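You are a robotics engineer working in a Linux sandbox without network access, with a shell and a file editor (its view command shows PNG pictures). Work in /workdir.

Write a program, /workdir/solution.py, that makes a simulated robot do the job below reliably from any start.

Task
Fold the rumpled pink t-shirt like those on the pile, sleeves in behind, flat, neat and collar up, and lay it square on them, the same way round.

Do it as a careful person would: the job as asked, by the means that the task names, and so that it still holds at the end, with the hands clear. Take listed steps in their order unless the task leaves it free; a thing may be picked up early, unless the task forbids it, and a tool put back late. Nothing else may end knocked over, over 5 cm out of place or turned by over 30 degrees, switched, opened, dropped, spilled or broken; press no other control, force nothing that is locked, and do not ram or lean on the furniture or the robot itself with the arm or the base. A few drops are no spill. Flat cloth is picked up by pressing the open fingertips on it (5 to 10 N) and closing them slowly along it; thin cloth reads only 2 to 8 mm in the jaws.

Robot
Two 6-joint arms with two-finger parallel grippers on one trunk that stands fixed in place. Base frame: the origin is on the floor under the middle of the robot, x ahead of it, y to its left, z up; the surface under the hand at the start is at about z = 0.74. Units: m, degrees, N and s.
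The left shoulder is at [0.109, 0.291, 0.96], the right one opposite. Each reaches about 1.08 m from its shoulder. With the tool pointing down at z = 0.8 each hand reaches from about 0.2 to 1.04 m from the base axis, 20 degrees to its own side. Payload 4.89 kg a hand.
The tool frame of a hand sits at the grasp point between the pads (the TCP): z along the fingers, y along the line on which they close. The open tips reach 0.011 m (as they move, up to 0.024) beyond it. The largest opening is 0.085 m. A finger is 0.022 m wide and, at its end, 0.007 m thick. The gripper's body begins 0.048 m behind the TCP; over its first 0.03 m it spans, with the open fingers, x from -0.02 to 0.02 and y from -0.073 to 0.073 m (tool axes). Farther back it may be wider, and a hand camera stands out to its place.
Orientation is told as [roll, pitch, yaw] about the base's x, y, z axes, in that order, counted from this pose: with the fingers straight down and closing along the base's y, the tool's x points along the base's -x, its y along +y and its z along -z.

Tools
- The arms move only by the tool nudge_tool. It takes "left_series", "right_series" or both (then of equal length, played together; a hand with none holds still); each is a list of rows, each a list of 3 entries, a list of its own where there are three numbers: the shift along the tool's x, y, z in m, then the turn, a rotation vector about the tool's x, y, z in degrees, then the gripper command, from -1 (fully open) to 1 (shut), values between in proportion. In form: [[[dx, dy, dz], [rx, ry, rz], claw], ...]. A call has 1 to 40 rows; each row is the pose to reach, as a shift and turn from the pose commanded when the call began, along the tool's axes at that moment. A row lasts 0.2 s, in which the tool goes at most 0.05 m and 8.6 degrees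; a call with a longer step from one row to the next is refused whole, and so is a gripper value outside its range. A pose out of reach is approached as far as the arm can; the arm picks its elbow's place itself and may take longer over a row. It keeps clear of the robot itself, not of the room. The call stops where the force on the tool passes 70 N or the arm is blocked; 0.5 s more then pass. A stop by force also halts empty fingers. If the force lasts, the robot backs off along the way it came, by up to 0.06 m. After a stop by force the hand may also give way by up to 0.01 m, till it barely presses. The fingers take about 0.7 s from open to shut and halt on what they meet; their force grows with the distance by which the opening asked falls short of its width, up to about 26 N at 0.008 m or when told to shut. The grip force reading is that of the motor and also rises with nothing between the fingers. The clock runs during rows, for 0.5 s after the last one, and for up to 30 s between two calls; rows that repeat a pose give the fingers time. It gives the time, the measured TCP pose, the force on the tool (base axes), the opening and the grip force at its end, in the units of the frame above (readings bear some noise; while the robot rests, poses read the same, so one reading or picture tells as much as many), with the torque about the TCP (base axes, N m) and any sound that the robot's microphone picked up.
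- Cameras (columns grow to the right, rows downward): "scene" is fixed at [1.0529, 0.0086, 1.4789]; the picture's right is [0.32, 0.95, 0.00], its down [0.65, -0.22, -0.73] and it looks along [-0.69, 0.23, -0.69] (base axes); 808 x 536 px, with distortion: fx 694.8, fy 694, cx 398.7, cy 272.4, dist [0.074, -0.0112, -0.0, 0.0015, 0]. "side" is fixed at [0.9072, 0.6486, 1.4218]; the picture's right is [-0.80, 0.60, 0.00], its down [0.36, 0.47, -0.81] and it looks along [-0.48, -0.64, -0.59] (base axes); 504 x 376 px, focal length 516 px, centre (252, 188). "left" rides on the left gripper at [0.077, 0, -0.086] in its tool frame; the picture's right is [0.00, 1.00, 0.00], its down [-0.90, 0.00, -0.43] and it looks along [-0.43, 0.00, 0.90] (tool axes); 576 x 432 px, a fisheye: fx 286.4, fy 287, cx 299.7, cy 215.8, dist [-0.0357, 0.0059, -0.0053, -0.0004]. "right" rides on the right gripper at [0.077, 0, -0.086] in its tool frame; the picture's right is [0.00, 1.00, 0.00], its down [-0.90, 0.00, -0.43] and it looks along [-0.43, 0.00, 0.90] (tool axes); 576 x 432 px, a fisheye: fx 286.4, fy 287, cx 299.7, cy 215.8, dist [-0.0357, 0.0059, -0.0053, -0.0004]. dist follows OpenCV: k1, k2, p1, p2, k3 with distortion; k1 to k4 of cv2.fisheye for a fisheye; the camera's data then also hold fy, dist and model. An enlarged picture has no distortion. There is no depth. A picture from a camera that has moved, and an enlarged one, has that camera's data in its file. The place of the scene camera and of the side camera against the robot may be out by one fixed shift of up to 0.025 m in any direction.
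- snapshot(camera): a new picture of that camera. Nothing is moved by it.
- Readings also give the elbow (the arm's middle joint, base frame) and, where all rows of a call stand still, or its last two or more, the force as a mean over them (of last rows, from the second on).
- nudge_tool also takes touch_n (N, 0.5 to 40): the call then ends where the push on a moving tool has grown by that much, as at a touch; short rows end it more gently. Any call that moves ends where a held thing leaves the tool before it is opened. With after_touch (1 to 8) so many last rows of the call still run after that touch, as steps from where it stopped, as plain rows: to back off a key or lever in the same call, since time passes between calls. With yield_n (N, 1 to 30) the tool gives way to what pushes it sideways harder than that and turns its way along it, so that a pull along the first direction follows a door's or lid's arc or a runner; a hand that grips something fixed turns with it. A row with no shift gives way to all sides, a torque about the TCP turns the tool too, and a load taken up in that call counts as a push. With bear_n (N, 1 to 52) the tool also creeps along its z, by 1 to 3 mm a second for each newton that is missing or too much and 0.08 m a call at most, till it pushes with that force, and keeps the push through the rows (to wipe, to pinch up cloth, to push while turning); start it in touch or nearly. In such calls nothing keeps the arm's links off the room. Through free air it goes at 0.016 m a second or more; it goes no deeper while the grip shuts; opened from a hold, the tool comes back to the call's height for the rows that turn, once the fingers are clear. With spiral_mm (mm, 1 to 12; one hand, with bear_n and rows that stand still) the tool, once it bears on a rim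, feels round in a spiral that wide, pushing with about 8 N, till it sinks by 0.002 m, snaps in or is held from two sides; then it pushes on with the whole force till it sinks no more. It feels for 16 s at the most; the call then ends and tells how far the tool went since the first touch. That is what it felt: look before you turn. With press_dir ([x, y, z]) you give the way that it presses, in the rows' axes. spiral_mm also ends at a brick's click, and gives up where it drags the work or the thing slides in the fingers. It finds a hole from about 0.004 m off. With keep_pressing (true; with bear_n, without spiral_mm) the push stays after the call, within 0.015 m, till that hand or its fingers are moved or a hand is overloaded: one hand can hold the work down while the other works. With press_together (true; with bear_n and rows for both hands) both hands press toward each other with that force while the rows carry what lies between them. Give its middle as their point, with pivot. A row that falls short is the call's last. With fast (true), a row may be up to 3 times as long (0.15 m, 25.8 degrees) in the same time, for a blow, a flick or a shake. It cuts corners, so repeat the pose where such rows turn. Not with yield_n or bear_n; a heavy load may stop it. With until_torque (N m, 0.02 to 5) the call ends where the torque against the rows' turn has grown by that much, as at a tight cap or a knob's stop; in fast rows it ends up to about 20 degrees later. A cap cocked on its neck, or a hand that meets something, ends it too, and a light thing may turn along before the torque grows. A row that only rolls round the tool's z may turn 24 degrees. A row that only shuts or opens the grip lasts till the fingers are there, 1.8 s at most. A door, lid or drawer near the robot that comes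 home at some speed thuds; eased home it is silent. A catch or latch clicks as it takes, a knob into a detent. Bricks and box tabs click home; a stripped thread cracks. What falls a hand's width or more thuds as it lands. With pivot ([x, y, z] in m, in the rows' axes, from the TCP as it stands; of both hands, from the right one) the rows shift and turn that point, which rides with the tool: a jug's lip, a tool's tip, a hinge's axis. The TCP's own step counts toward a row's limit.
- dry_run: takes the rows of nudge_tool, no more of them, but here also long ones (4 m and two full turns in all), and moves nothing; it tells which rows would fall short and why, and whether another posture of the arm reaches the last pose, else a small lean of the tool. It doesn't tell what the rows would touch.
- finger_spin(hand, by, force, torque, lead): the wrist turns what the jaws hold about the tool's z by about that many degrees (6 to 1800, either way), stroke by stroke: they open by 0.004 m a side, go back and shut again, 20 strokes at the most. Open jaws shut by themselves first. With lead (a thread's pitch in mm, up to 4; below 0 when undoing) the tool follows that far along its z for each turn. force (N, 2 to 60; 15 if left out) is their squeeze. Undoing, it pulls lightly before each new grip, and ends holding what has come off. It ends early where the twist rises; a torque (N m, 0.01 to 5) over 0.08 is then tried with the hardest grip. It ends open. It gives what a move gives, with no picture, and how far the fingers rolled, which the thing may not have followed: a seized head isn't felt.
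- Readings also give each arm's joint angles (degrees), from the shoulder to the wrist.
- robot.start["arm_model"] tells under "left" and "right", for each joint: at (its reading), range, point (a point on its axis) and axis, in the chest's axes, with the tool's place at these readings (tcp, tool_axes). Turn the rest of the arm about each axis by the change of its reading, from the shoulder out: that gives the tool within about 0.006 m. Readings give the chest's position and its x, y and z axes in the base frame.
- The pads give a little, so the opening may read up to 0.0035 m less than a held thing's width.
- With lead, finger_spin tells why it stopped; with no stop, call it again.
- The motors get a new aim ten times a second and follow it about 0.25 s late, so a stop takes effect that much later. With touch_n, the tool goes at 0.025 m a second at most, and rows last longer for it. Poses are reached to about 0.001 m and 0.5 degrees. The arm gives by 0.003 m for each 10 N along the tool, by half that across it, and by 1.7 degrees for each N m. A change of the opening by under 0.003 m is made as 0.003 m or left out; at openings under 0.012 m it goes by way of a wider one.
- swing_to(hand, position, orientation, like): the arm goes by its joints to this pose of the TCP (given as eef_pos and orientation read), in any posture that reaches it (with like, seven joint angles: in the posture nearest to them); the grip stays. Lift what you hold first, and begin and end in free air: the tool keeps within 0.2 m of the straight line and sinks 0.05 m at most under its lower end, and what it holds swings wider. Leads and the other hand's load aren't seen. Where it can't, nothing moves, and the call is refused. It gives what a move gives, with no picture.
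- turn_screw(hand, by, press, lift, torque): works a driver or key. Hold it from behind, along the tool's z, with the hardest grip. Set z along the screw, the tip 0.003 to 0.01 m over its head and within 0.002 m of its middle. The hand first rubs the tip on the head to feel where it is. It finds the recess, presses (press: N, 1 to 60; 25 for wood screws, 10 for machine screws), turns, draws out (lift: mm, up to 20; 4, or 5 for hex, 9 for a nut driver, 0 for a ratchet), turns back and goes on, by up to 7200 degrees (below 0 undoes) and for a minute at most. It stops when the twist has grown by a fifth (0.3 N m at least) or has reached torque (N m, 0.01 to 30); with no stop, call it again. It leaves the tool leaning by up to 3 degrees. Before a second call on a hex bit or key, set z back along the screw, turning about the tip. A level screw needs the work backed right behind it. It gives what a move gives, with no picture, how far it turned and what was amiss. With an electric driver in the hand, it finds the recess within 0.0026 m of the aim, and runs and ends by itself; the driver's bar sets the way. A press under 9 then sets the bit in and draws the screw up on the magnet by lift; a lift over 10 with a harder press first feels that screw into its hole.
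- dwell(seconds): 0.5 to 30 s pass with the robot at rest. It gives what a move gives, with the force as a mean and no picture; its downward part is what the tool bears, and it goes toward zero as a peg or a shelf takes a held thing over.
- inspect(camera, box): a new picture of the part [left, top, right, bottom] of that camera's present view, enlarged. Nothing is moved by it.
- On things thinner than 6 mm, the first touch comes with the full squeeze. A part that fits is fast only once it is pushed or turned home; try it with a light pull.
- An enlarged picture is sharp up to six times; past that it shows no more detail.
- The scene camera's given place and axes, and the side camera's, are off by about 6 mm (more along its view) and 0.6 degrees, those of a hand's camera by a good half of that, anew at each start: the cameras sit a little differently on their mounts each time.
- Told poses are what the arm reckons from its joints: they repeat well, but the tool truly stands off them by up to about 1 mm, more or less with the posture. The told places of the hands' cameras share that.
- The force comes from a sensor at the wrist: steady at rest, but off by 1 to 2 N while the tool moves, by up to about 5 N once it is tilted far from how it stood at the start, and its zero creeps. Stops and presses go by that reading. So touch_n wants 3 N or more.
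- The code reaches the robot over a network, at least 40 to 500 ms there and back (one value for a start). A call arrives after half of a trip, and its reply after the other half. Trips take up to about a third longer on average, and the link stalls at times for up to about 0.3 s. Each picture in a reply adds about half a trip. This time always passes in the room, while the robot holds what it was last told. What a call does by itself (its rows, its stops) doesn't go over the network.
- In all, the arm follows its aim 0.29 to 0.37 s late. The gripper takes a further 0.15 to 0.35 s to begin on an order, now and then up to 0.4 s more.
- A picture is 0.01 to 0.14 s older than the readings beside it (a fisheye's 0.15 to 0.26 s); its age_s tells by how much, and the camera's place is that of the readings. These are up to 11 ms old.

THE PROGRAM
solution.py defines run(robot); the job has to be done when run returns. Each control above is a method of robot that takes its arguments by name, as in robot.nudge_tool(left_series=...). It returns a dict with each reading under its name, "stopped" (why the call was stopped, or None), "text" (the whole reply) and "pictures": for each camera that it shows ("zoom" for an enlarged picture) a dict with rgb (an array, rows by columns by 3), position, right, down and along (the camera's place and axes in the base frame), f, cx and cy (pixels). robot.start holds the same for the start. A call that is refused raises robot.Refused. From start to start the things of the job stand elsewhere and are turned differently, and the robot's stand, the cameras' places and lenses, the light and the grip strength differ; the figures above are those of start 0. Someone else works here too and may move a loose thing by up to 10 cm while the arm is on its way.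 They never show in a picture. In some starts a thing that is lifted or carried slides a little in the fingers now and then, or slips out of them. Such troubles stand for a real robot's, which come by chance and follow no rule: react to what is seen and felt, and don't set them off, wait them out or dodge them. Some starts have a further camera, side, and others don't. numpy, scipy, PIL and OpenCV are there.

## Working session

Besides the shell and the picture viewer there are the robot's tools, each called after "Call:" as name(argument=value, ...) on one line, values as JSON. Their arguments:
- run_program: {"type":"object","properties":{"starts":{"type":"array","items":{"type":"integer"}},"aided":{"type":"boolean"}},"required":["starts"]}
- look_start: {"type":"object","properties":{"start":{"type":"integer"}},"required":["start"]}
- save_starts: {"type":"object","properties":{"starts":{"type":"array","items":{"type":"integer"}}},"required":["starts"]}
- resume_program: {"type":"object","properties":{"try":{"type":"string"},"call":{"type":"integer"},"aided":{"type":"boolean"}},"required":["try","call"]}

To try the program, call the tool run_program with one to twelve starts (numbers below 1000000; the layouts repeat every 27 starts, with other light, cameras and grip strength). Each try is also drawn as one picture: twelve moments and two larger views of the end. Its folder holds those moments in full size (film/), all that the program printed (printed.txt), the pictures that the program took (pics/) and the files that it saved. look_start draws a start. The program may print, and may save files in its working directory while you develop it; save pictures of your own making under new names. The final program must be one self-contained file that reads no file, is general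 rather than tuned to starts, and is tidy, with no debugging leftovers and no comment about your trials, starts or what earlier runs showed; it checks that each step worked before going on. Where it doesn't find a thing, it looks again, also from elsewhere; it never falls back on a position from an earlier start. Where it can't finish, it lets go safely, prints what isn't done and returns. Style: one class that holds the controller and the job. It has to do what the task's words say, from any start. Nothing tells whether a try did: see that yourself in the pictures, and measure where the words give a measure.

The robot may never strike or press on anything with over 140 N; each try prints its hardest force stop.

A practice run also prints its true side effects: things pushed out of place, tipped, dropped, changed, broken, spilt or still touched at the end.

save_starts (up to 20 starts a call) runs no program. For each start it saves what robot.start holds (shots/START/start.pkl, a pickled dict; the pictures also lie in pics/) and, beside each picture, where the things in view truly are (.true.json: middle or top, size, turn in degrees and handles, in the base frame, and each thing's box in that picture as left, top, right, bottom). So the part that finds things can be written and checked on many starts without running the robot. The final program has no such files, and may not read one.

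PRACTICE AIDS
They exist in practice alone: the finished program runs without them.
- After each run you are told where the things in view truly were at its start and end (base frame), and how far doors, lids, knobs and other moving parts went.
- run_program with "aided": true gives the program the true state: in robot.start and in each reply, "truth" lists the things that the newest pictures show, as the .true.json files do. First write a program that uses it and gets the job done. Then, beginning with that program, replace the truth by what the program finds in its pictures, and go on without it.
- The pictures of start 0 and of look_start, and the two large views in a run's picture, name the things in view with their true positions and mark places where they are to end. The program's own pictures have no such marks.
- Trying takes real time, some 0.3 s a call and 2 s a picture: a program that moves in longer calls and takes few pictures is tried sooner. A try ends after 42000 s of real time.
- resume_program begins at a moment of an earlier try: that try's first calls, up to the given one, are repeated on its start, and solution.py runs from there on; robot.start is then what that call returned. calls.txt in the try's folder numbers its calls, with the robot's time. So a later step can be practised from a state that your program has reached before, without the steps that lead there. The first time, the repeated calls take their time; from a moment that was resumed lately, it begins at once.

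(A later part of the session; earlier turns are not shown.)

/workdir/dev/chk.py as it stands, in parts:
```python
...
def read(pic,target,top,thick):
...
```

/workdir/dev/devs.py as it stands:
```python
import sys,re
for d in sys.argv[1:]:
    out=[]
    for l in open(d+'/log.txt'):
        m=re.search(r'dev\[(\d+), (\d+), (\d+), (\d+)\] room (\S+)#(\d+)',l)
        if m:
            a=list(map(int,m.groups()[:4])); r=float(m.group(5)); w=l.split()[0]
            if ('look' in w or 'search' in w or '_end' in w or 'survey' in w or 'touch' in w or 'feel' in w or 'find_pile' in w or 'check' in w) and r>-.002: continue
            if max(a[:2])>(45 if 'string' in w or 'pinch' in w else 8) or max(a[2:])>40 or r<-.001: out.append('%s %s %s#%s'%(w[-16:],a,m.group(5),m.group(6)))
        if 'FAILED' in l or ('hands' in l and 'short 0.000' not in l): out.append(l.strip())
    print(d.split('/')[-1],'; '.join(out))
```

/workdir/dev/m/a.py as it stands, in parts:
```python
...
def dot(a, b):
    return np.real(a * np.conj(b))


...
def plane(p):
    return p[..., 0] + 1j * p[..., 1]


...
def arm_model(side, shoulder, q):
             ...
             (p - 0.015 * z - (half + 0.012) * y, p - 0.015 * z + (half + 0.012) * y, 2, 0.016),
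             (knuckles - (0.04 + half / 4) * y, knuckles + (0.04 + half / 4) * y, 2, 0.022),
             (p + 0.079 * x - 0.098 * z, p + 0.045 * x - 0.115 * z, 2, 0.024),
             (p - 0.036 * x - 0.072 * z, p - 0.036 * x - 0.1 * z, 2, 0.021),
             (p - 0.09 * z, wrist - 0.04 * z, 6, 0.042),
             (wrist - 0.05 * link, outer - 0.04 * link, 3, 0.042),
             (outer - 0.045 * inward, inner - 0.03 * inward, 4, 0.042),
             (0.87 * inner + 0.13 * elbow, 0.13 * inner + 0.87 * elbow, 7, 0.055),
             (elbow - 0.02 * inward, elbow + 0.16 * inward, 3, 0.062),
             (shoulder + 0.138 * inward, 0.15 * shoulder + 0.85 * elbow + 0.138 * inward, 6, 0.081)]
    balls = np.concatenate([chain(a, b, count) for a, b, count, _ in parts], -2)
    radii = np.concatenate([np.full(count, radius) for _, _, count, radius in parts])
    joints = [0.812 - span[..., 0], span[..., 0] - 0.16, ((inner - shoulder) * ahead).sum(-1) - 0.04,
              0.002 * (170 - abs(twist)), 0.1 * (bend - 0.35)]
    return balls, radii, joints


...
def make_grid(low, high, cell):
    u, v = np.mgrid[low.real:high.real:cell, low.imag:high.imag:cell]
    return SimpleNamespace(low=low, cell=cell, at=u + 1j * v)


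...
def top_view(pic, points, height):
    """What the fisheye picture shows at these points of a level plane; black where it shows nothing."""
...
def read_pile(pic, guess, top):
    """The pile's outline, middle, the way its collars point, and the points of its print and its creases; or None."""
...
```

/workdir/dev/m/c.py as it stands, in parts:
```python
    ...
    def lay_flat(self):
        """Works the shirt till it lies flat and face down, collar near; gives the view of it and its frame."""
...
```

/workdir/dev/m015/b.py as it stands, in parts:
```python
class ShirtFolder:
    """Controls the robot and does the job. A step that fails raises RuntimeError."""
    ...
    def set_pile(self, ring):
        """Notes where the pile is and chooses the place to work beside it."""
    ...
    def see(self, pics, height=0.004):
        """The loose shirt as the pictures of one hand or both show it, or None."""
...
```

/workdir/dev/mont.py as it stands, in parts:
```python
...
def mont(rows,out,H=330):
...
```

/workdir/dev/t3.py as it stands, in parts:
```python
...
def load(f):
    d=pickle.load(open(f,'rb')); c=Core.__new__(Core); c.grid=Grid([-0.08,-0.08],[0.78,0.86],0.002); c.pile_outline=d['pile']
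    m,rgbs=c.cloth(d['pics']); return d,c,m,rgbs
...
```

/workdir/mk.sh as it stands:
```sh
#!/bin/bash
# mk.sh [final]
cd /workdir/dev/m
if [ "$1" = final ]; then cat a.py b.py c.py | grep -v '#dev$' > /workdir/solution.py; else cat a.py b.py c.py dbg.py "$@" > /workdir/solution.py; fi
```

```bash
cd /workdir && export OMP_NUM_THREADS=1 OPENBLAS_NUM_THREADS=1; sed -i 's/elbow + 0.16 \* inward, 3, 0.062)/elbow + 0.16 * inward, 3, 0.076)/' dev/m/a.py; ./mk.sh; cat > dev/t10.py <<'E'
import sys,os,re,glob,pickle,types,numpy as np; sys.path.insert(0,'/workdir/dev'); from stages import m
m.ShirtFolder.debug_view=lambda *a:None
for r in sys.argv[1:]:
    old=re.findall(r'area (\S+) print (\d+)',open(r+'/log.txt').read()); print(r[5:],' '.join(a+'/'+p for a,p in old))
    for gain in (1,.75):
        out=[]
        for f in sorted(glob.glob(r+'/k*lay_flat.pkl')):
            d=pickle.load(open(f,'rb')); s=m.ShirtFolder(types.SimpleNamespace(start={'chest position':[0,0,.96]})); s.origin,s.axes=d['origin'],d['axes']; s.set_pile(d['pile'])
            v=s.see({h:dict(p,rgb=(p['rgb']*gain).astype('u1')) for h,p in enumerate(d['pics'])}); out.append('%.3f/%d'%(v.area,len(v.print)))
        print('     gain %.2f '%gain,' '.join(out))
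E
python3 dev/t10.py runs/015_start{958355,58617,38919,220137} runs/014_start{810050,3336,9009}
```

```text
015_start958355 0.032/0 0.074/0 0.121/1122 0.143/924 0.144/0 0.147/0
     gain 1.00  0.032/0 0.074/0 0.121/1122 0.143/924 0.144/0 0.147/0
     gain 0.75  0.032/0 0.074/0 0.120/1143 0.143/1372 0.143/0 0.147/0
015_start58617 0.031/0 0.101/0 0.141/952 0.136/0 0.144/0
     gain 1.00  0.031/0 0.101/0 0.141/952 0.136/0 0.144/0
     gain 0.75  0.031/0 0.101/0 0.141/1456 0.136/0 0.144/0
015_start38919 0.033/0 0.098/0 0.138/1908 0.144/0 0.150/0
     gain 1.00  0.033/0 0.098/0 0.138/1908 0.144/0 0.150/0
     gain 0.75  0.024/0 0.013/0 0.022/0 0.026/0 0.017/0
015_start220137 0.032/0 0.099/0 0.135/971 0.136/0 0.142/0
     gain 1.00  0.032/0 0.099/0 0.135/971 0.136/0 0.142/0
     gain 0.75  0.032/0 0.099/0 0.135/1339 0.136/0 0.142/0
014_start810050 0.032/0 0.105/0 0.143/1374 0.138/0 0.149/0
     gain 1.00  0.032/0 0.105/0 0.143/1374 0.138/0 0.149/0
     gain 0.75  0.031/0 0.104/0 0.139/1470 0.136/0 0.148/0
014_start3336 0.032/0 0.100/0 0.134/904 0.140/0 0.146/0
     gain 1.00  0.032/0 0.100/0 0.134/904 0.140/0 0.146/0
     gain 0.75  0.031/0 0.100/0 0.133/1388 0.138/0 0.144/0
014_start9009 0.031/0 0.093/238 0.117/0 0.130/0 0.143/0
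     gain 1.00  0.031/0 0.093/238 0.117/0 0.130/0 0.143/0
     gain 0.75  0.031/0 0.093/489 0.116/0 0.129/0 0.142/0
```

```bash
cd /workdir && export OMP_NUM_THREADS=1 OPENBLAS_NUM_THREADS=1; (python3 dev/fake3.py 0 1 2 3 4 5 6 7 8 9 10 11 12 13 > /tmp/f1.txt 2>&1 &) ; python3 dev/fake3.py 14 15 16 17 18 19 20 21 22 23 24 25 26 > /tmp/f2.txt 2>&1; sleep 35; cat /tmp/f1.txt /tmp/f2.txt | grep -c "lies folded"; python3 dev/devs.py /tmp/fake/{0..26} | sed 's/_pile.touch_down[^;]*;*//' | awk 'NF>1' | cut -c1-250
```

```text
27
1 w/spread [0, 0, 8, 48] 0.008#12
4 w/string_out [2, 0, 41, 0] 0.008#0; w/spread [0, 0, 43, 20] 0.007#0; w/spread [0, 0, 48, 7] 0.008#0; 
10 w/spread [0, 0, 41, 33] 0.007#12; 
14 w/spread [0, 0, 51, 45] 0.006#12; w/spread [0, 0, 23, 41] 0.007#12; w/spread [0, 0, 45, 45] 0.007#0; 
15 w/spread [0, 0, 43, 37] 0.007#12; w/spread [0, 0, 22, 43] 0.008#12; w/spread [0, 0, 37, 41] 0.007#0; hands 2 lean 45 [44. 45.] short 0.011 skew 0j
17 w/spread [0, 0, 41, 18] 0.007#0; w/spread [0, 0, 47, 6] 0.008#0
20 w/spread [0, 0, 3, 41] 0.008#12
21 w/spread [0, 0, 41, 33] 0.007#12; hands 2 lean 45 [45. 45.] short 0.009 skew 0j
23 w/spread [0, 0, 7, 45] 0.008#12;  hands 2 lean 45 [45. 45.] short 0.012 skew 0j
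```

```bash
cd /workdir && rm -rf dev/m016; cp -r dev/m dev/m016; cp solution.py dev/sol_016dev.py; ./mk.sh final; cp solution.py dev/final_016.py; python3 -m py_compile solution.py && wc -l solution.py; awk 'length>120' solution.py; grep -nE "note\(|debug|DEV|open\(|pickle|traceback" solution.py; python3 -m pyflakes solution.py 2>&1 | head; grep -n "#" solution.py | cut -c1-150; tail -c 120 solution.py | cat -A | tail -5; python3 -c "
import random; random.seed(16)
print([ (lambda n:n-n%27+l)(random.randrange(1000,999000)) for l in (2,3,5,11,14,16,21,22,25,26,15,12)])"
```

```text
1261 solution.py
python3.13: No module named pyflakes
30:# How far each number of a pose may give way to keep the arms in reach and clear of things.
39:# Half of the shirt's pattern: across from its middle (real), up from its hem (imaginary).
44:# The side creases taper toward the hem, which lies underneath and must not peep out.
90:# ---- The arms
164:# ---- Pictures
246:    # The table serves as the measure of the light: the print is lighter and paler, even where it looks bluish or grey.
289:# ---- The shirt's pattern
290:# A lay tells how the pattern lies on the table: u, v, turn, then a normal's angle and an offset for each fold.
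422:    # ---- Readings
459:    # ---- Moving
620:    # ---- Pinching and letting go
673:                # A slight sideways jog keeps each row to its nominal time while the fingers close.
692:    # ---- Looking
734:        # The pile is the larger and the squarer of the two.
757:        # Other things stand behind the pile and to the left of it.
837:    # ---- Spreading the shirt
1019:    # ---- Folding
1066:        # The sleeve is laid down short, then drawn on until the crease is seen to be in its place.
1100:    # ---- Laying it on the pile
1155:        # The aim allows for the shirt settling a little ahead of its place and turned to the left.
1161:        # At a far pile the hands lean more and stop short; at a very far one the left hand works alone.
1168:        # The fingers end pointing along the shirt, as far as there is room behind them.
1219:    # ---- The job
                print("Starting again, as", trouble)$
$
$
def run(robot):$
    ShirtFolder(robot).run()$
[380081, 492996, 504824, 299765, 438197, 238669, 469470, 7150, 430432, 896642, 690648, 746535]
```

Call:
run_program(starts=[380081,492996,504824,299765,438197,238669,469470,7150,430432,896642,690648,746535])

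```text
start 380081: the program ran to its end; ended at 284 s after 125 calls; force stops 0; side effects: none; picture: runs/016_start380081/film.png
truly, at the start (base frame, m): pink t-shirt middle [0.709, -0.049, 0.77], its own corners (two of the hem, then the upper outer ends) [[0.673, -0.044, 0.741], [0.673, 0.015, 0.742], [0.66, -0.025, 0.763], [0.743, -0.044, 0.741]], the middle of its top edge [0.731, 0.019, 0.743], 21% lying open; folded pink t-shirt middle [0.725, 0.391, 0.771], turned -94.0 degrees; folded pink t-shirt middle [0.723, 0.379, 0.75], turned -97.0 degrees; star pane middle [0.897, 0.397, 0.798], turned 90.0 degrees
truly, at the end (base frame, m): pink t-shirt middle [0.717, 0.388, 0.794], its own corners (two of the hem, then the upper outer ends) [[0.824, 0.444, 0.787], [0.82, 0.323, 0.783], [0.743, 0.424, 0.792], [0.722, 0.357, 0.792]], the middle of its top edge [0.827, 0.369, 0.789], 27% lying open; folded pink t-shirt middle [0.725, 0.391, 0.771], turned -94.0 degrees; folded pink t-shirt middle [0.723, 0.379, 0.75], turned -97.0 degrees; star pane middle [0.897, 0.397, 0.798], turned 90.0 degrees; house pane middle [0.897, 0.513, 0.798], turned 90.0 degrees; moon pane middle [0.983, 0.397, 0.798], turned 90.0 degrees; pane rack middle [0.94, 0.455, 0.751], turned 90.0 degrees; tree pane middle [0.983, 0.513, 0.798], turned 90.0 degrees; leaflet middle [0.646, 0.72, 0.873], turned 90.0 degrees
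The shirt lies folded on the pile.

start 492996: the program ran to its end; ended at 320 s after 134 calls; force stops 0; side effects: none; picture: runs/016_start492996/film.png
truly, at the start (base frame, m): pink t-shirt middle [0.442, 0.066, 0.77], its own corners (two of the hem, then the upper outer ends) [[0.41, 0.084, 0.741], [0.43, 0.139, 0.742], [0.405, 0.106, 0.763], [0.475, 0.059, 0.741]], the middle of its top edge [0.487, 0.121, 0.743], 21% lying open; star pane middle [0.647, 0.397, 0.798], turned 90.0 degrees; moon pane middle [0.733, 0.397, 0.798], turned 90.0 degrees; house pane middle [0.647, 0.513, 0.798], turned 90.0 degrees; pane rack middle [0.69, 0.455, 0.751], turned 90.0 degrees; tree pane middle [0.733, 0.513, 0.798], turned 90.0 degrees; folded pink t-shirt middle [0.459, 0.304, 0.771], turned -105.0 degrees; folded pink t-shirt middle [0.455, 0.295, 0.75], turned -107.0 degrees
truly, at the end (base frame, m): pink t-shirt middle [0.444, 0.307, 0.795], its own corners (two of the hem, then the upper outer ends) [[0.526, 0.318, 0.794], [0.494, 0.247, 0.792], [0.476, 0.318, 0.803], [0.454, 0.274, 0.79]], the middle of its top edge [0.56, 0.273, 0.783], 29% lying open; folded pink t-shirt middle [0.459, 0.304, 0.771], turned -105.0 degrees; folded pink t-shirt middle [0.455, 0.295, 0.75], turned -107.0 degrees; star pane middle [0.647, 0.397, 0.798], turned 90.0 degrees; moon pane middle [0.733, 0.397, 0.798], turned 90.0 degrees; house pane middle [0.647, 0.513, 0.798], turned 90.0 degrees; pane rack middle [0.69, 0.455, 0.751], turned 90.0 degrees; tree pane middle [0.733, 0.513, 0.798], turned 90.0 degrees
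The shirt lies folded on the pile.

start 504824: the program ran to its end; ended at 283 s after 116 calls; force stops 0; side effects: none; picture: runs/016_start504824/film.png
truly, at the start (base frame, m): pink t-shirt middle [0.425, -0.061, 0.77], its own corners (two of the hem, then the upper outer ends) [[0.392, -0.044, 0.741], [0.41, 0.012, 0.742], [0.386, -0.023, 0.763], [0.459, -0.066, 0.741]], the middle of its top edge [0.467, -0.003, 0.743], 21% lying open; star pane middle [0.597, 0.347, 0.798], turned 90.0 degrees; moon pane middle [0.683, 0.347, 0.798], turned 90.0 degrees; folded pink t-shirt middle [0.381, 0.323, 0.771], turned -89.0 degrees; folded pink t-shirt middle [0.38, 0.314, 0.75], turned -92.0 degrees; house pane middle [0.597, 0.463, 0.798], turned 90.0 degrees; pane rack middle [0.64, 0.405, 0.751], turned 90.0 degrees
truly, at the end (base frame, m): pink t-shirt middle [0.368, 0.313, 0.795], its own corners (two of the hem, then the upper outer ends) [[0.452, 0.343, 0.783], [0.447, 0.288, 0.786], [0.415, 0.291, 0.799], [0.393, 0.274, 0.791]], the middle of its top edge [0.49, 0.315, 0.783], 28% lying open; folded pink t-shirt middle [0.381, 0.323, 0.771], turned -89.0 degrees; folded pink t-shirt middle [0.38, 0.314, 0.75], turned -92.0 degrees; star pane middle [0.597, 0.347, 0.798], turned 90.0 degrees; house pane middle [0.597, 0.463, 0.798], turned 90.0 degrees; moon pane middle [0.683, 0.347, 0.798], turned 90.0 degrees; pane rack middle [0.64, 0.405, 0.751], turned 90.0 degrees; tree pane middle [0.683, 0.463, 0.798], turned 90.0 degrees
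The shirt lies folded on the pile.

start 299765: the program ran to its end; ended at 339 s after 126 calls; force stops 0; side effects: none; picture: runs/016_start299765/film.png
truly, at the start (base frame, m): pink t-shirt middle [0.425, -0.154, 0.77], its own corners (two of the hem, then the upper outer ends) [[0.398, -0.129, 0.741], [0.43, -0.08, 0.742], [0.398, -0.106, 0.763], [0.456, -0.168, 0.741]], the middle of its top edge [0.481, -0.11, 0.743], 21% lying open; star pane middle [0.597, 0.247, 0.798], turned 90.0 degrees; moon pane middle [0.683, 0.247, 0.798], turned 90.0 degrees; folded pink t-shirt middle [0.405, 0.195, 0.771], turned -75.0 degrees; folded pink t-shirt middle [0.407, 0.193, 0.75], turned -77.0 degrees; house pane middle [0.597, 0.363, 0.798], turned 90.0 degrees; pane rack middle [0.64, 0.305, 0.751], turned 90.0 degrees; tree pane middle [0.683, 0.363, 0.798], turned 90.0 degrees
truly, at the end (base frame, m): pink t-shirt middle [0.395, 0.193, 0.795], its own corners (two of the hem, then the upper outer ends) [[0.479, 0.223, 0.788], [0.472, 0.163, 0.794], [0.445, 0.238, 0.803], [0.415, 0.209, 0.79]], the middle of its top edge [0.496, 0.225, 0.783], 27% lying open; folded pink t-shirt middle [0.405, 0.195, 0.771], turned -75.0 degrees; folded pink t-shirt middle [0.407, 0.193, 0.75], turned -77.0 degrees; star pane middle [0.597, 0.247, 0.798], turned 90.0 degrees; house pane middle [0.597, 0.363, 0.798], turned 90.0 degrees; moon pane middle [0.683, 0.247, 0.798], turned 90.0 degrees; pane rack middle [0.64, 0.305, 0.751], turned 90.0 degrees; tree pane middle [0.683, 0.363, 0.798], turned 90.0 degrees
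The shirt lies folded on the pile.

start 438197: the program ran to its end; ended at 252 s after 116 calls; force stops 0; side effects: none; picture: runs/016_start438197/film.png
truly, at the start (base frame, m): pink t-shirt middle [0.797, 0.055, 0.77], its own corners (two of the hem, then the upper outer ends) [[0.761, 0.053, 0.741], [0.748, 0.11, 0.742], [0.744, 0.069, 0.763], [0.829, 0.068, 0.741]], the middle of its top edge [0.805, 0.126, 0.743], 21% lying open; folded pink t-shirt middle [0.758, 0.369, 0.771], turned -91.0 degrees; folded pink t-shirt middle [0.757, 0.359, 0.75], turned -94.0 degrees; star pane middle [0.947, 0.447, 0.798], turned 90.0 degrees; house pane middle [0.947, 0.563, 0.798], turned 90.0 degrees; moon pane middle [1.033, 0.447, 0.798], turned 90.0 degrees; pane rack middle [0.99, 0.505, 0.751], turned 90.0 degrees
truly, at the end (base frame, m): pink t-shirt middle [0.734, 0.371, 0.795], its own corners (two of the hem, then the upper outer ends) [[0.85, 0.429, 0.79], [0.845, 0.308, 0.79], [0.769, 0.423, 0.8], [0.743, 0.329, 0.789]], the middle of its top edge [0.843, 0.389, 0.793], 28% lying open; folded pink t-shirt middle [0.758, 0.369, 0.771], turned -91.0 degrees; folded pink t-shirt middle [0.757, 0.359, 0.75], turned -94.0 degrees; star pane middle [0.947, 0.447, 0.798], turned 90.0 degrees; moon pane middle [1.033, 0.447, 0.798], turned 90.0 degrees; house pane middle [0.947, 0.563, 0.798], turned 90.0 degrees; pane rack middle [0.99, 0.505, 0.751], turned 90.0 degrees; tree pane middle [1.033, 0.563, 0.798], turned 90.0 degrees
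The shirt lies folded on the pile.

start 238669: the program ran to its end; ended at 255 s after 116 calls; force stops 0; side effects: none; picture: runs/016_start238669/film.png
truly, at the start (base frame, m): pink t-shirt middle [0.638, 0.015, 0.77], its own corners (two of the hem, then the upper outer ends) [[0.632, 0.051, 0.741], [0.687, 0.071, 0.742], [0.645, 0.07, 0.763], [0.655, -0.014, 0.741]], the middle of its top edge [0.71, 0.017, 0.743], 21% lying open; folded pink t-shirt middle [0.817, 0.256, 0.771], turned -130.0 degrees; folded pink t-shirt middle [0.815, 0.25, 0.75], turned -132.0 degrees
truly, at the end (base frame, m): pink t-shirt middle [0.809, 0.249, 0.795], its own corners (two of the hem, then the upper outer ends) [[0.902, 0.249, 0.783], [0.843, 0.192, 0.787], [0.815, 0.207, 0.798], [0.781, 0.204, 0.8]], the middle of its top edge [0.897, 0.156, 0.782], 28% lying open; folded pink t-shirt middle [0.817, 0.256, 0.771], turned -130.0 degrees; folded pink t-shirt middle [0.815, 0.25, 0.75], turned -132.0 degrees; star pane middle [1.021, 0.177, 0.798], turned 45.0 degrees; moon pane middle [1.082, 0.116, 0.798], turned 45.0 degrees; house pane middle [1.103, 0.259, 0.798], turned 45.0 degrees; pane rack middle [1.092, 0.187, 0.751], turned 45.0 degrees; tree pane middle [1.164, 0.198, 0.798], turned 45.0 degrees
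The shirt lies folded on the pile.

start 469470: the program ran to its end; ended at 255 s after 116 calls; force stops 0; side effects: none; picture: runs/016_start469470/film.png
truly, at the start (base frame, m): pink t-shirt middle [0.684, 0.192, 0.77], its own corners (two of the hem, then the upper outer ends) [[0.652, 0.209, 0.741], [0.671, 0.265, 0.742], [0.646, 0.231, 0.763], [0.718, 0.186, 0.741]], the middle of its top edge [0.728, 0.249, 0.742], 21% lying open; folded pink t-shirt middle [0.728, 0.44, 0.771], turned -84.0 degrees; folded pink t-shirt middle [0.73, 0.435, 0.75], turned -87.0 degrees
truly, at the end (base frame, m): pink t-shirt middle [0.726, 0.439, 0.797], its own corners (two of the hem, then the upper outer ends) [[0.801, 0.513, 0.792], [0.795, 0.374, 0.793], [0.776, 0.489, 0.805], [0.731, 0.425, 0.789]], the middle of its top edge [0.84, 0.446, 0.782], 28% lying open; folded pink t-shirt middle [0.728, 0.44, 0.771], turned -84.0 degrees; folded pink t-shirt middle [0.73, 0.435, 0.75], turned -87.0 degrees; star pane middle [0.897, 0.547, 0.798], turned 90.0 degrees; moon pane middle [0.983, 0.547, 0.798], turned 90.0 degrees; house pane middle [0.897, 0.663, 0.798], turned 90.0 degrees; pane rack middle [0.94, 0.605, 0.751], turned 90.0 degrees; tree pane middle [0.983, 0.663, 0.798], turned 90.0 degrees
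The shirt lies folded on the pile.

start 7150: the program ran to its end; ended at 252 s after 116 calls; force stops 0; side effects: none; picture: runs/016_start7150/film.png
truly, at the start (base frame, m): pink t-shirt middle [0.332, 0.07, 0.77], its own corners (two of the hem, then the upper outer ends) [[0.298, 0.083, 0.741], [0.31, 0.141, 0.742], [0.29, 0.104, 0.763], [0.366, 0.069, 0.741]], the middle of its top edge [0.368, 0.132, 0.743], 21% lying open; star pane middle [0.547, 0.397, 0.798], turned 90.0 degrees; moon pane middle [0.633, 0.397, 0.798], turned 90.0 degrees; folded pink t-shirt middle [0.346, 0.346, 0.771], turned -90.0 degrees; folded pink t-shirt middle [0.345, 0.336, 0.75], turned -93.0 degrees; house pane middle [0.547, 0.513, 0.798], turned 90.0 degrees; pane rack middle [0.59, 0.455, 0.751], turned 90.0 degrees; tree pane middle [0.633, 0.513, 0.798], turned 90.0 degrees
truly, at the end (base frame, m): pink t-shirt middle [0.333, 0.343, 0.795], its own corners (two of the hem, then the upper outer ends) [[0.409, 0.388, 0.783], [0.4, 0.293, 0.785], [0.383, 0.372, 0.8], [0.361, 0.315, 0.787]], the middle of its top edge [0.461, 0.344, 0.783], 30% lying open; folded pink t-shirt middle [0.346, 0.346, 0.771], turned -90.0 degrees; folded pink t-shirt middle [0.345, 0.336, 0.75], turned -93.0 degrees; star pane middle [0.547, 0.397, 0.798], turned 90.0 degrees; house pane middle [0.547, 0.513, 0.798], turned 90.0 degrees; moon pane middle [0.633, 0.397, 0.798], turned 90.0 degrees; pane rack middle [0.59, 0.455, 0.751], turned 90.0 degrees; tree pane middle [0.633, 0.513, 0.798], turned 90.0 degrees
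The shirt lies folded on the pile.

start 430432: the program ran to its end; ended at 599 s after 257 calls; force stops 0; side effects: none; picture: runs/016_start430432/film.png
truly, at the start (base frame, m): pink t-shirt middle [0.463, -0.017, 0.77], its own corners (two of the hem, then the upper outer ends) [[0.43, 0.0, 0.741], [0.448, 0.056, 0.742], [0.424, 0.022, 0.763], [0.496, -0.022, 0.741]], the middle of its top edge [0.505, 0.041, 0.743], 21% lying open; star pane middle [0.647, 0.397, 0.798], turned 90.0 degrees; moon pane middle [0.733, 0.397, 0.798], turned 90.0 degrees; folded pink t-shirt middle [0.435, 0.382, 0.771], turned -91.0 degrees; folded pink t-shirt middle [0.433, 0.371, 0.75], turned -94.0 degrees; house pane middle [0.647, 0.513, 0.798], turned 90.0 degrees; pane rack middle [0.69, 0.455, 0.751], turned 90.0 degrees; tree pane middle [0.733, 0.513, 0.798], turned 90.0 degrees
truly, at the end (base frame, m): pink t-shirt middle [0.431, 0.382, 0.794], its own corners (two of the hem, then the upper outer ends) [[0.519, 0.401, 0.783], [0.508, 0.338, 0.784], [0.473, 0.436, 0.803], [0.474, 0.358, 0.786]], the middle of its top edge [0.553, 0.382, 0.776], 27% lying open; folded pink t-shirt middle [0.435, 0.382, 0.771], turned -91.0 degrees; folded pink t-shirt middle [0.433, 0.371, 0.75], turned -94.0 degrees; star pane middle [0.647, 0.397, 0.798], turned 90.0 degrees; house pane middle [0.647, 0.513, 0.798], turned 90.0 degrees; moon pane middle [0.733, 0.397, 0.798], turned 90.0 degrees; pane rack middle [0.69, 0.455, 0.751], turned 90.0 degrees; tree pane middle [0.733, 0.513, 0.798], turned 90.0 degrees
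Starting again, as the shirt does not lie square on the pile
The shirt lies folded on the pile.

start 896642: the program ran to its end; ended at 265 s after 116 calls; force stops 0; side effects: none; picture: runs/016_start896642/film.png
truly, at the start (base frame, m): pink t-shirt middle [0.637, 0.177, 0.77], its own corners (two of the hem, then the upper outer ends) [[0.6, 0.178, 0.741], [0.592, 0.236, 0.742], [0.585, 0.195, 0.763], [0.669, 0.187, 0.741]], the middle of its top edge [0.65, 0.247, 0.743], 21% lying open; folded pink t-shirt middle [0.621, 0.46, 0.771], turned -86.0 degrees; folded pink t-shirt middle [0.623, 0.454, 0.75], turned -89.0 degrees
truly, at the end (base frame, m): pink t-shirt middle [0.61, 0.455, 0.794], its own corners (two of the hem, then the upper outer ends) [[0.707, 0.494, 0.786], [0.683, 0.424, 0.788], [0.647, 0.517, 0.796], [0.622, 0.402, 0.794]], the middle of its top edge [0.732, 0.461, 0.783], 27% lying open; folded pink t-shirt middle [0.621, 0.46, 0.771], turned -86.0 degrees; folded pink t-shirt middle [0.623, 0.454, 0.75], turned -89.0 degrees; star pane middle [0.797, 0.497, 0.798], turned 90.0 degrees; house pane middle [0.797, 0.613, 0.798], turned 90.0 degrees; moon pane middle [0.883, 0.497, 0.798], turned 90.0 degrees; pane rack middle [0.84, 0.555, 0.751], turned 90.0 degrees; tree pane middle [0.883, 0.613, 0.798], turned 90.0 degrees
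The shirt lies folded on the pile.

start 690648: the program ran to its end; ended at 259 s after 116 calls; force stops 0; side effects: none; picture: runs/016_start690648/film.png
truly, at the start (base frame, m): pink t-shirt middle [0.709, 0.122, 0.77], its own corners (two of the hem, then the upper outer ends) [[0.674, 0.129, 0.741], [0.675, 0.188, 0.742], [0.661, 0.148, 0.763], [0.743, 0.127, 0.741]], the middle of its top edge [0.734, 0.189, 0.743], 21% lying open; folded pink t-shirt middle [0.742, 0.463, 0.771], turned -95.0 degrees; folded pink t-shirt middle [0.74, 0.45, 0.75], turned -97.0 degrees; star pane middle [0.947, 0.547, 0.798], turned 90.0 degrees
truly, at the end (base frame, m): pink t-shirt middle [0.728, 0.456, 0.794], its own corners (two of the hem, then the upper outer ends) [[0.836, 0.468, 0.789], [0.822, 0.406, 0.786], [0.75, 0.481, 0.8], [0.735, 0.42, 0.79]], the middle of its top edge [0.835, 0.44, 0.792], 26% lying open; folded pink t-shirt middle [0.742, 0.463, 0.771], turned -95.0 degrees; folded pink t-shirt middle [0.74, 0.45, 0.75], turned -97.0 degrees; star pane middle [0.947, 0.547, 0.798], turned 90.0 degrees; house pane middle [0.947, 0.663, 0.798], turned 90.0 degrees; moon pane middle [1.033, 0.547, 0.798], turned 90.0 degrees; pane rack middle [0.99, 0.605, 0.751], turned 90.0 degrees; tree pane middle [1.033, 0.663, 0.798], turned 90.0 degrees
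The shirt lies folded on the pile.

start 746535: the program ran to its end; ended at 243 s after 116 calls; force stops 0; side effects: none; picture: runs/016_start746535/film.png
truly, at the start (base frame, m): pink t-shirt middle [0.602, 0.146, 0.77], its own corners (two of the hem, then the upper outer ends) [[0.566, 0.144, 0.741], [0.553, 0.201, 0.742], [0.549, 0.16, 0.763], [0.634, 0.159, 0.741]], the middle of its top edge [0.61, 0.218, 0.742], 21% lying open; folded pink t-shirt middle [0.615, 0.458, 0.771], turned -75.0 degrees; folded pink t-shirt middle [0.617, 0.456, 0.75], turned -78.0 degrees; star pane middle [0.797, 0.547, 0.798], turned 90.0 degrees
truly, at the end (base frame, m): pink t-shirt middle [0.605, 0.45, 0.794], its own corners (two of the hem, then the upper outer ends) [[0.692, 0.516, 0.788], [0.699, 0.426, 0.785], [0.626, 0.504, 0.8], [0.627, 0.404, 0.792]], the middle of its top edge [0.72, 0.485, 0.783], 28% lying open; folded pink t-shirt middle [0.615, 0.458, 0.771], turned -75.0 degrees; folded pink t-shirt middle [0.617, 0.456, 0.75], turned -78.0 degrees; star pane middle [0.797, 0.547, 0.798], turned 90.0 degrees; moon pane middle [0.883, 0.547, 0.798], turned 90.0 degrees; house pane middle [0.797, 0.663, 0.798], turned 90.0 degrees; pane rack middle [0.84, 0.605, 0.751], turned 90.0 degrees; tree pane middle [0.883, 0.663, 0.798], turned 90.0 degrees
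The shirt lies folded on the pile.
```

```bash
cd /workdir; cmp solution.py dev/final_016.py && echo same; ls runs/016_start438197 runs/016_start438197/pics runs/016_start438197/film | tr '\n' ' '; echo; cat runs/016_start438197/pics/$(ls runs/016_start438197/pics | grep json | tail -1); python3 - <<'E'
import numpy as np
D={380081:(.717+.388j,.827+.369j,.725+.391j,-94),492996:(.444+.307j,.56+.273j,.459+.304j,-105),504824:(.368+.313j,.49+.315j,.381+.323j,-89),299765:(.395+.193j,.496+.225j,.405+.195j,-75),438197:(.734+.371j,.843+.389j,.758+.369j,-91),238669:(.809+.249j,.897+.156j,.817+.256j,-130),469470:(.726+.439j,.84+.446j,.728+.44j,-84),7150:(.333+.343j,.461+.344j,.346+.346j,-90),430432:(.431+.382j,.553+.382j,.435+.382j,-91),896642:(.61+.455j,.732+.461j,.621+.46j,-86),690648:(.728+.456j,.835+.44j,.742+.463j,-95),746535:(.605+.45j,.72+.485j,.615+.458j,-75)}
R=[]
for n,(c,k,p,a) in D.items():
    ax=np.exp(1j*np.radians(a+90)); c,k=(c-p)/ax*1000,(k-p)/ax*1000; R.append((c,k)); print(n,np.round(c),np.round(k))
R=np.array(R); print(R.mean(0).round(1),R.real.std(0).round(1),R.imag.std(0).round(1))
E
```

```text
same
runs/016_start438197: calls.txt film film.png pics printed.txt solution.py  runs/016_start438197/film: 00_0s.png 01_16s.png 02_34s.png 03_46s.png 04_69s.png 05_91s.png 06_110s.png 07_137s.png 08_164s.png 09_182s.png 10_214s.png 11_252s.png  runs/016_start438197/pics: 000_left.json 000_left.png 000_right.json 000_right.png 000_scene.json 000_scene.png 000_side.json 000_side.png 002_left.json 002_left.png 003_right.json 003_right.png 017_left.json 017_left.png 018_right.json 018_right.png 024_right.json 024_right.png 029_left.json 029_left.png 040_left.json 040_left.png 041_right.json 041_right.png 052_left.json 052_left.png 053_right.json 053_right.png 064_left.json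 064_left.png 065_right.json 065_right.png 076_left.json 076_left.png 077_right.json 077_right.png 088_left.json 088_left.png 089_right.json 089_right.png 096_right.json 096_right.png 101_left.json 101_left.png 102_right.json 102_right.png 109_left.json 109_left.png 113_left.json 113_left.png 114_right.json 114_right.png 122_left.json 122_left.png 124_left.json 124_left.png 130_left.json 130_left.png 131_right.json 131_right.png 140_right.json 140_right.png 146_left.json 146_left.png 
{"position": [0.7032, 0.3371, 1.1608], "right": [0.1434, 0.9896, -0.004], "down": [0.9259, -0.1327, 0.3536], "along": [0.3494, -0.0543, -0.9354], "f": 286.4, "cx": 299.7, "cy": 215.8, "fy": 287.0, "dist": [-0.0357, 0.0059, -0.0053, -0.0004], "model": "fisheye", "age_s": 0.216}380081 (-8-4j) (103-15j)
492996 (-15-1j) (106-4j)
504824 (-13-10j) (109-10j)
299765 (-10+1j) (96+5j)
438197 (-24+2j) (85+21j)
238669 (-2-11j) (126-25j)
469470 (-2-1j) (112-6j)
7150 (-13-3j) (115-2j)
430432 (-4-0j) (118+2j)
896642 (-11-4j) (111-7j)
690648 (-13-8j) (95-15j)
746535 (-12-5j) (108-1j)
[-10.6-3.7j 106.9-4.6j] [ 6.  10.7] [ 3.9 11.2]
```

```bash
cd /workdir && export OMP_NUM_THREADS=1 OPENBLAS_NUM_THREADS=1; cat > dev/fin3.py <<'E'
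"""Final piles of runs of the final build, in the frame of the pile as seen before."""
import sys,glob,json,numpy as np,cv2; sys.path.insert(0,'/workdir/dev'); from mont import mont; from stages import m
def load(f):
    p=json.load(open(f)); p={k:np.array(v) if isinstance(v,list) else v for k,v in p.items()}; p['position']=p['position']-[0,0,.74]; p['rgb']=cv2.imread(f[:-4]+'png')[...,::-1].copy(); return p
ims=[]
for r in sys.argv[1:]:
    n=int(r.split('start')[1]); T=[t for f in glob.glob('shots/%d/pics/*.true.json'%(n%27)) for t in json.load(open(f))['things'] if t['name'].startswith('folded') and t['centre'][2]>.76][0]; pc=complex(*T['centre'][:2])
    P=[load(f) for f in sorted(glob.glob(r+'/pics/*_left.json'))]; P=[p for p in P if abs(p['position'][2]-.42)<.025 and abs(m.plane(p['position'])-pc)<.25]
    for k in range(0,len(P)-2,3):
        b=m.read_pile(P[k],pc,.042); a=m.read_pile(P[k+2],pc,.068); g=m.make_grid(-.16-.14j,.16+.14j,.001)
        ways=b.axis*np.array([1,1j,-1,-1j])
        print(n,'beyond far/left/near/right',[round(1000*(m.dot(a.ring,w).max()-m.dot(b.ring,w).max())) for w in ways],'print shift',np.round(1000*(a.print.mean()-b.print.mean())/b.axis))
        im=m.top_view(P[k+2],b.middle+b.axis*(g.at+.004),.055).copy()
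        for e,col in ((0,(0,255,0)),(15,(255,255,0)),(25,(255,0,0))): cv2.rectangle(im,(140-94-e,160-114-e),(140+94+e,160+114+e),col,1)
        im=im[::-1,::-1,::-1].copy(); cv2.putText(im,str(n),(2,14),0,.5,(0,255,255)); ims.append(im)
mont([ims[i:i+5] for i in range(0,len(ims),5)],'/workdir/pics/a.png',400)
E
python3 dev/fin3.py runs/016_*
```

```text
238669 beyond far/left/near/right [-4, -12, -14, -18] print shift (12+5j)Traceback (most recent call last):
  File "/workdir/dev/fin3.py", line 11, in <module>
    ways=b.axis*np.array([1,1j,-1,-1j])
         ^^^^^^
AttributeError: 'NoneType' object has no attribute 'axis'
```

View /workdir/pics/a.png

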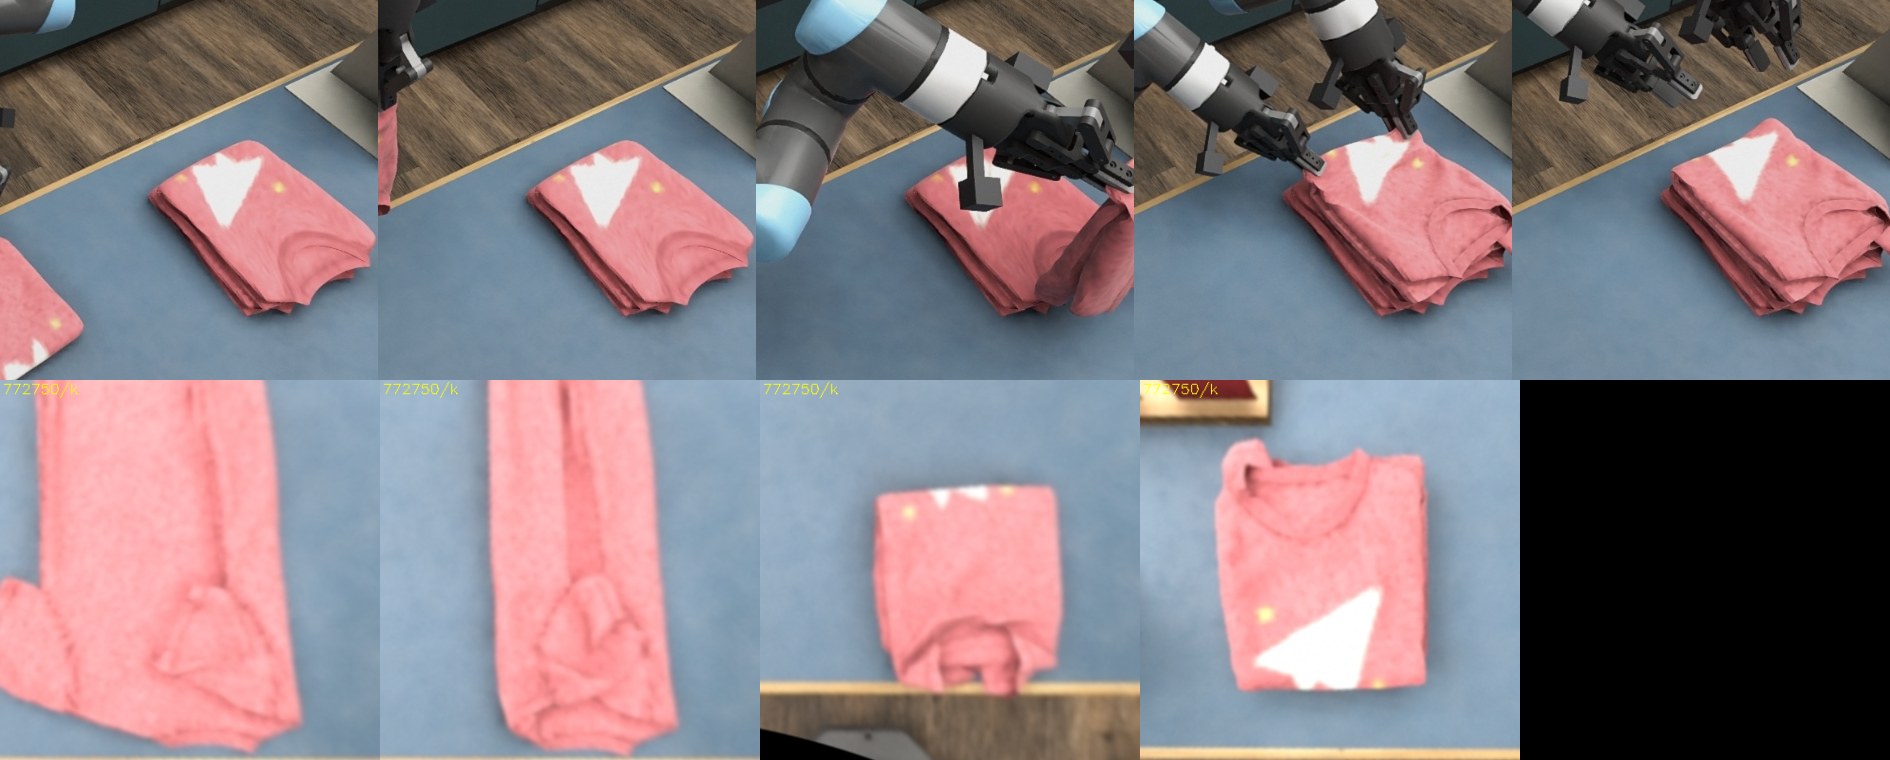

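```bash
cd /workdir && export OMP_NUM_THREADS=1 OPENBLAS_NUM_THREADS=1; python3 - <<'E'
s=open('dev/fin3.py').read()
s=s.replace("P=[p for p in P if abs(p['position'][2]-.42)<.025 and abs(m.plane(p['position'])-pc)<.25]","P=[p for p in P[1:] if abs(p['position'][2]-.42)<.03]; I=[i for i in range(1,len(P)-1) if m.dot(m.plane(P[i]['right']),m.plane(P[i-1]['right']))<-.2 and m.dot(m.plane(P[i]['right']),m.plane(P[i+1]['right']))<-.2]")
s=s.replace("for k in range(0,len(P)-2,3):","for k in [i-1 for i in I]:")
open('dev/fin3.py','w').write(s)
E
rm pics/a.png; python3 dev/fin3.py runs/016_*
```

```text
238669 beyond far/left/near/right [21, -9, 1, 17] print shift (22-18j)
299765 beyond far/left/near/right [0, 2, 3, 5] print shift (6+11j)
380081 beyond far/left/near/right [4, -2, -5, 13] print shift (1-12j)
430432 beyond far/left/near/right [23, 10, 8, 1] print shift (36+17j)
430432 beyond far/left/near/right [12, -6, 0, 2] print shift (21+7j)
438197 beyond far/left/near/right [-8, 16, 12, 0] print shift (-16+1j)
469470 beyond far/left/near/right [9, -2, -2, 9] print shift (11-4j)
492996 beyond far/left/near/right [5, -1, 9, 2] print shift (15+4j)
504824 beyond far/left/near/right [4, -8, 8, 8] print shift (11-7j)
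690648 beyond far/left/near/right [-4, -10, 7, 14] print shift (-6+1j)
7150 beyond far/left/near/right [10, 4, 4, 8] print shift (16-3j)
746535 beyond far/left/near/right [8, -9, 3, 7] print shift (12-2j)
896642 beyond far/left/near/right [8, -8, 2, 2] print shift (9-8j)
```

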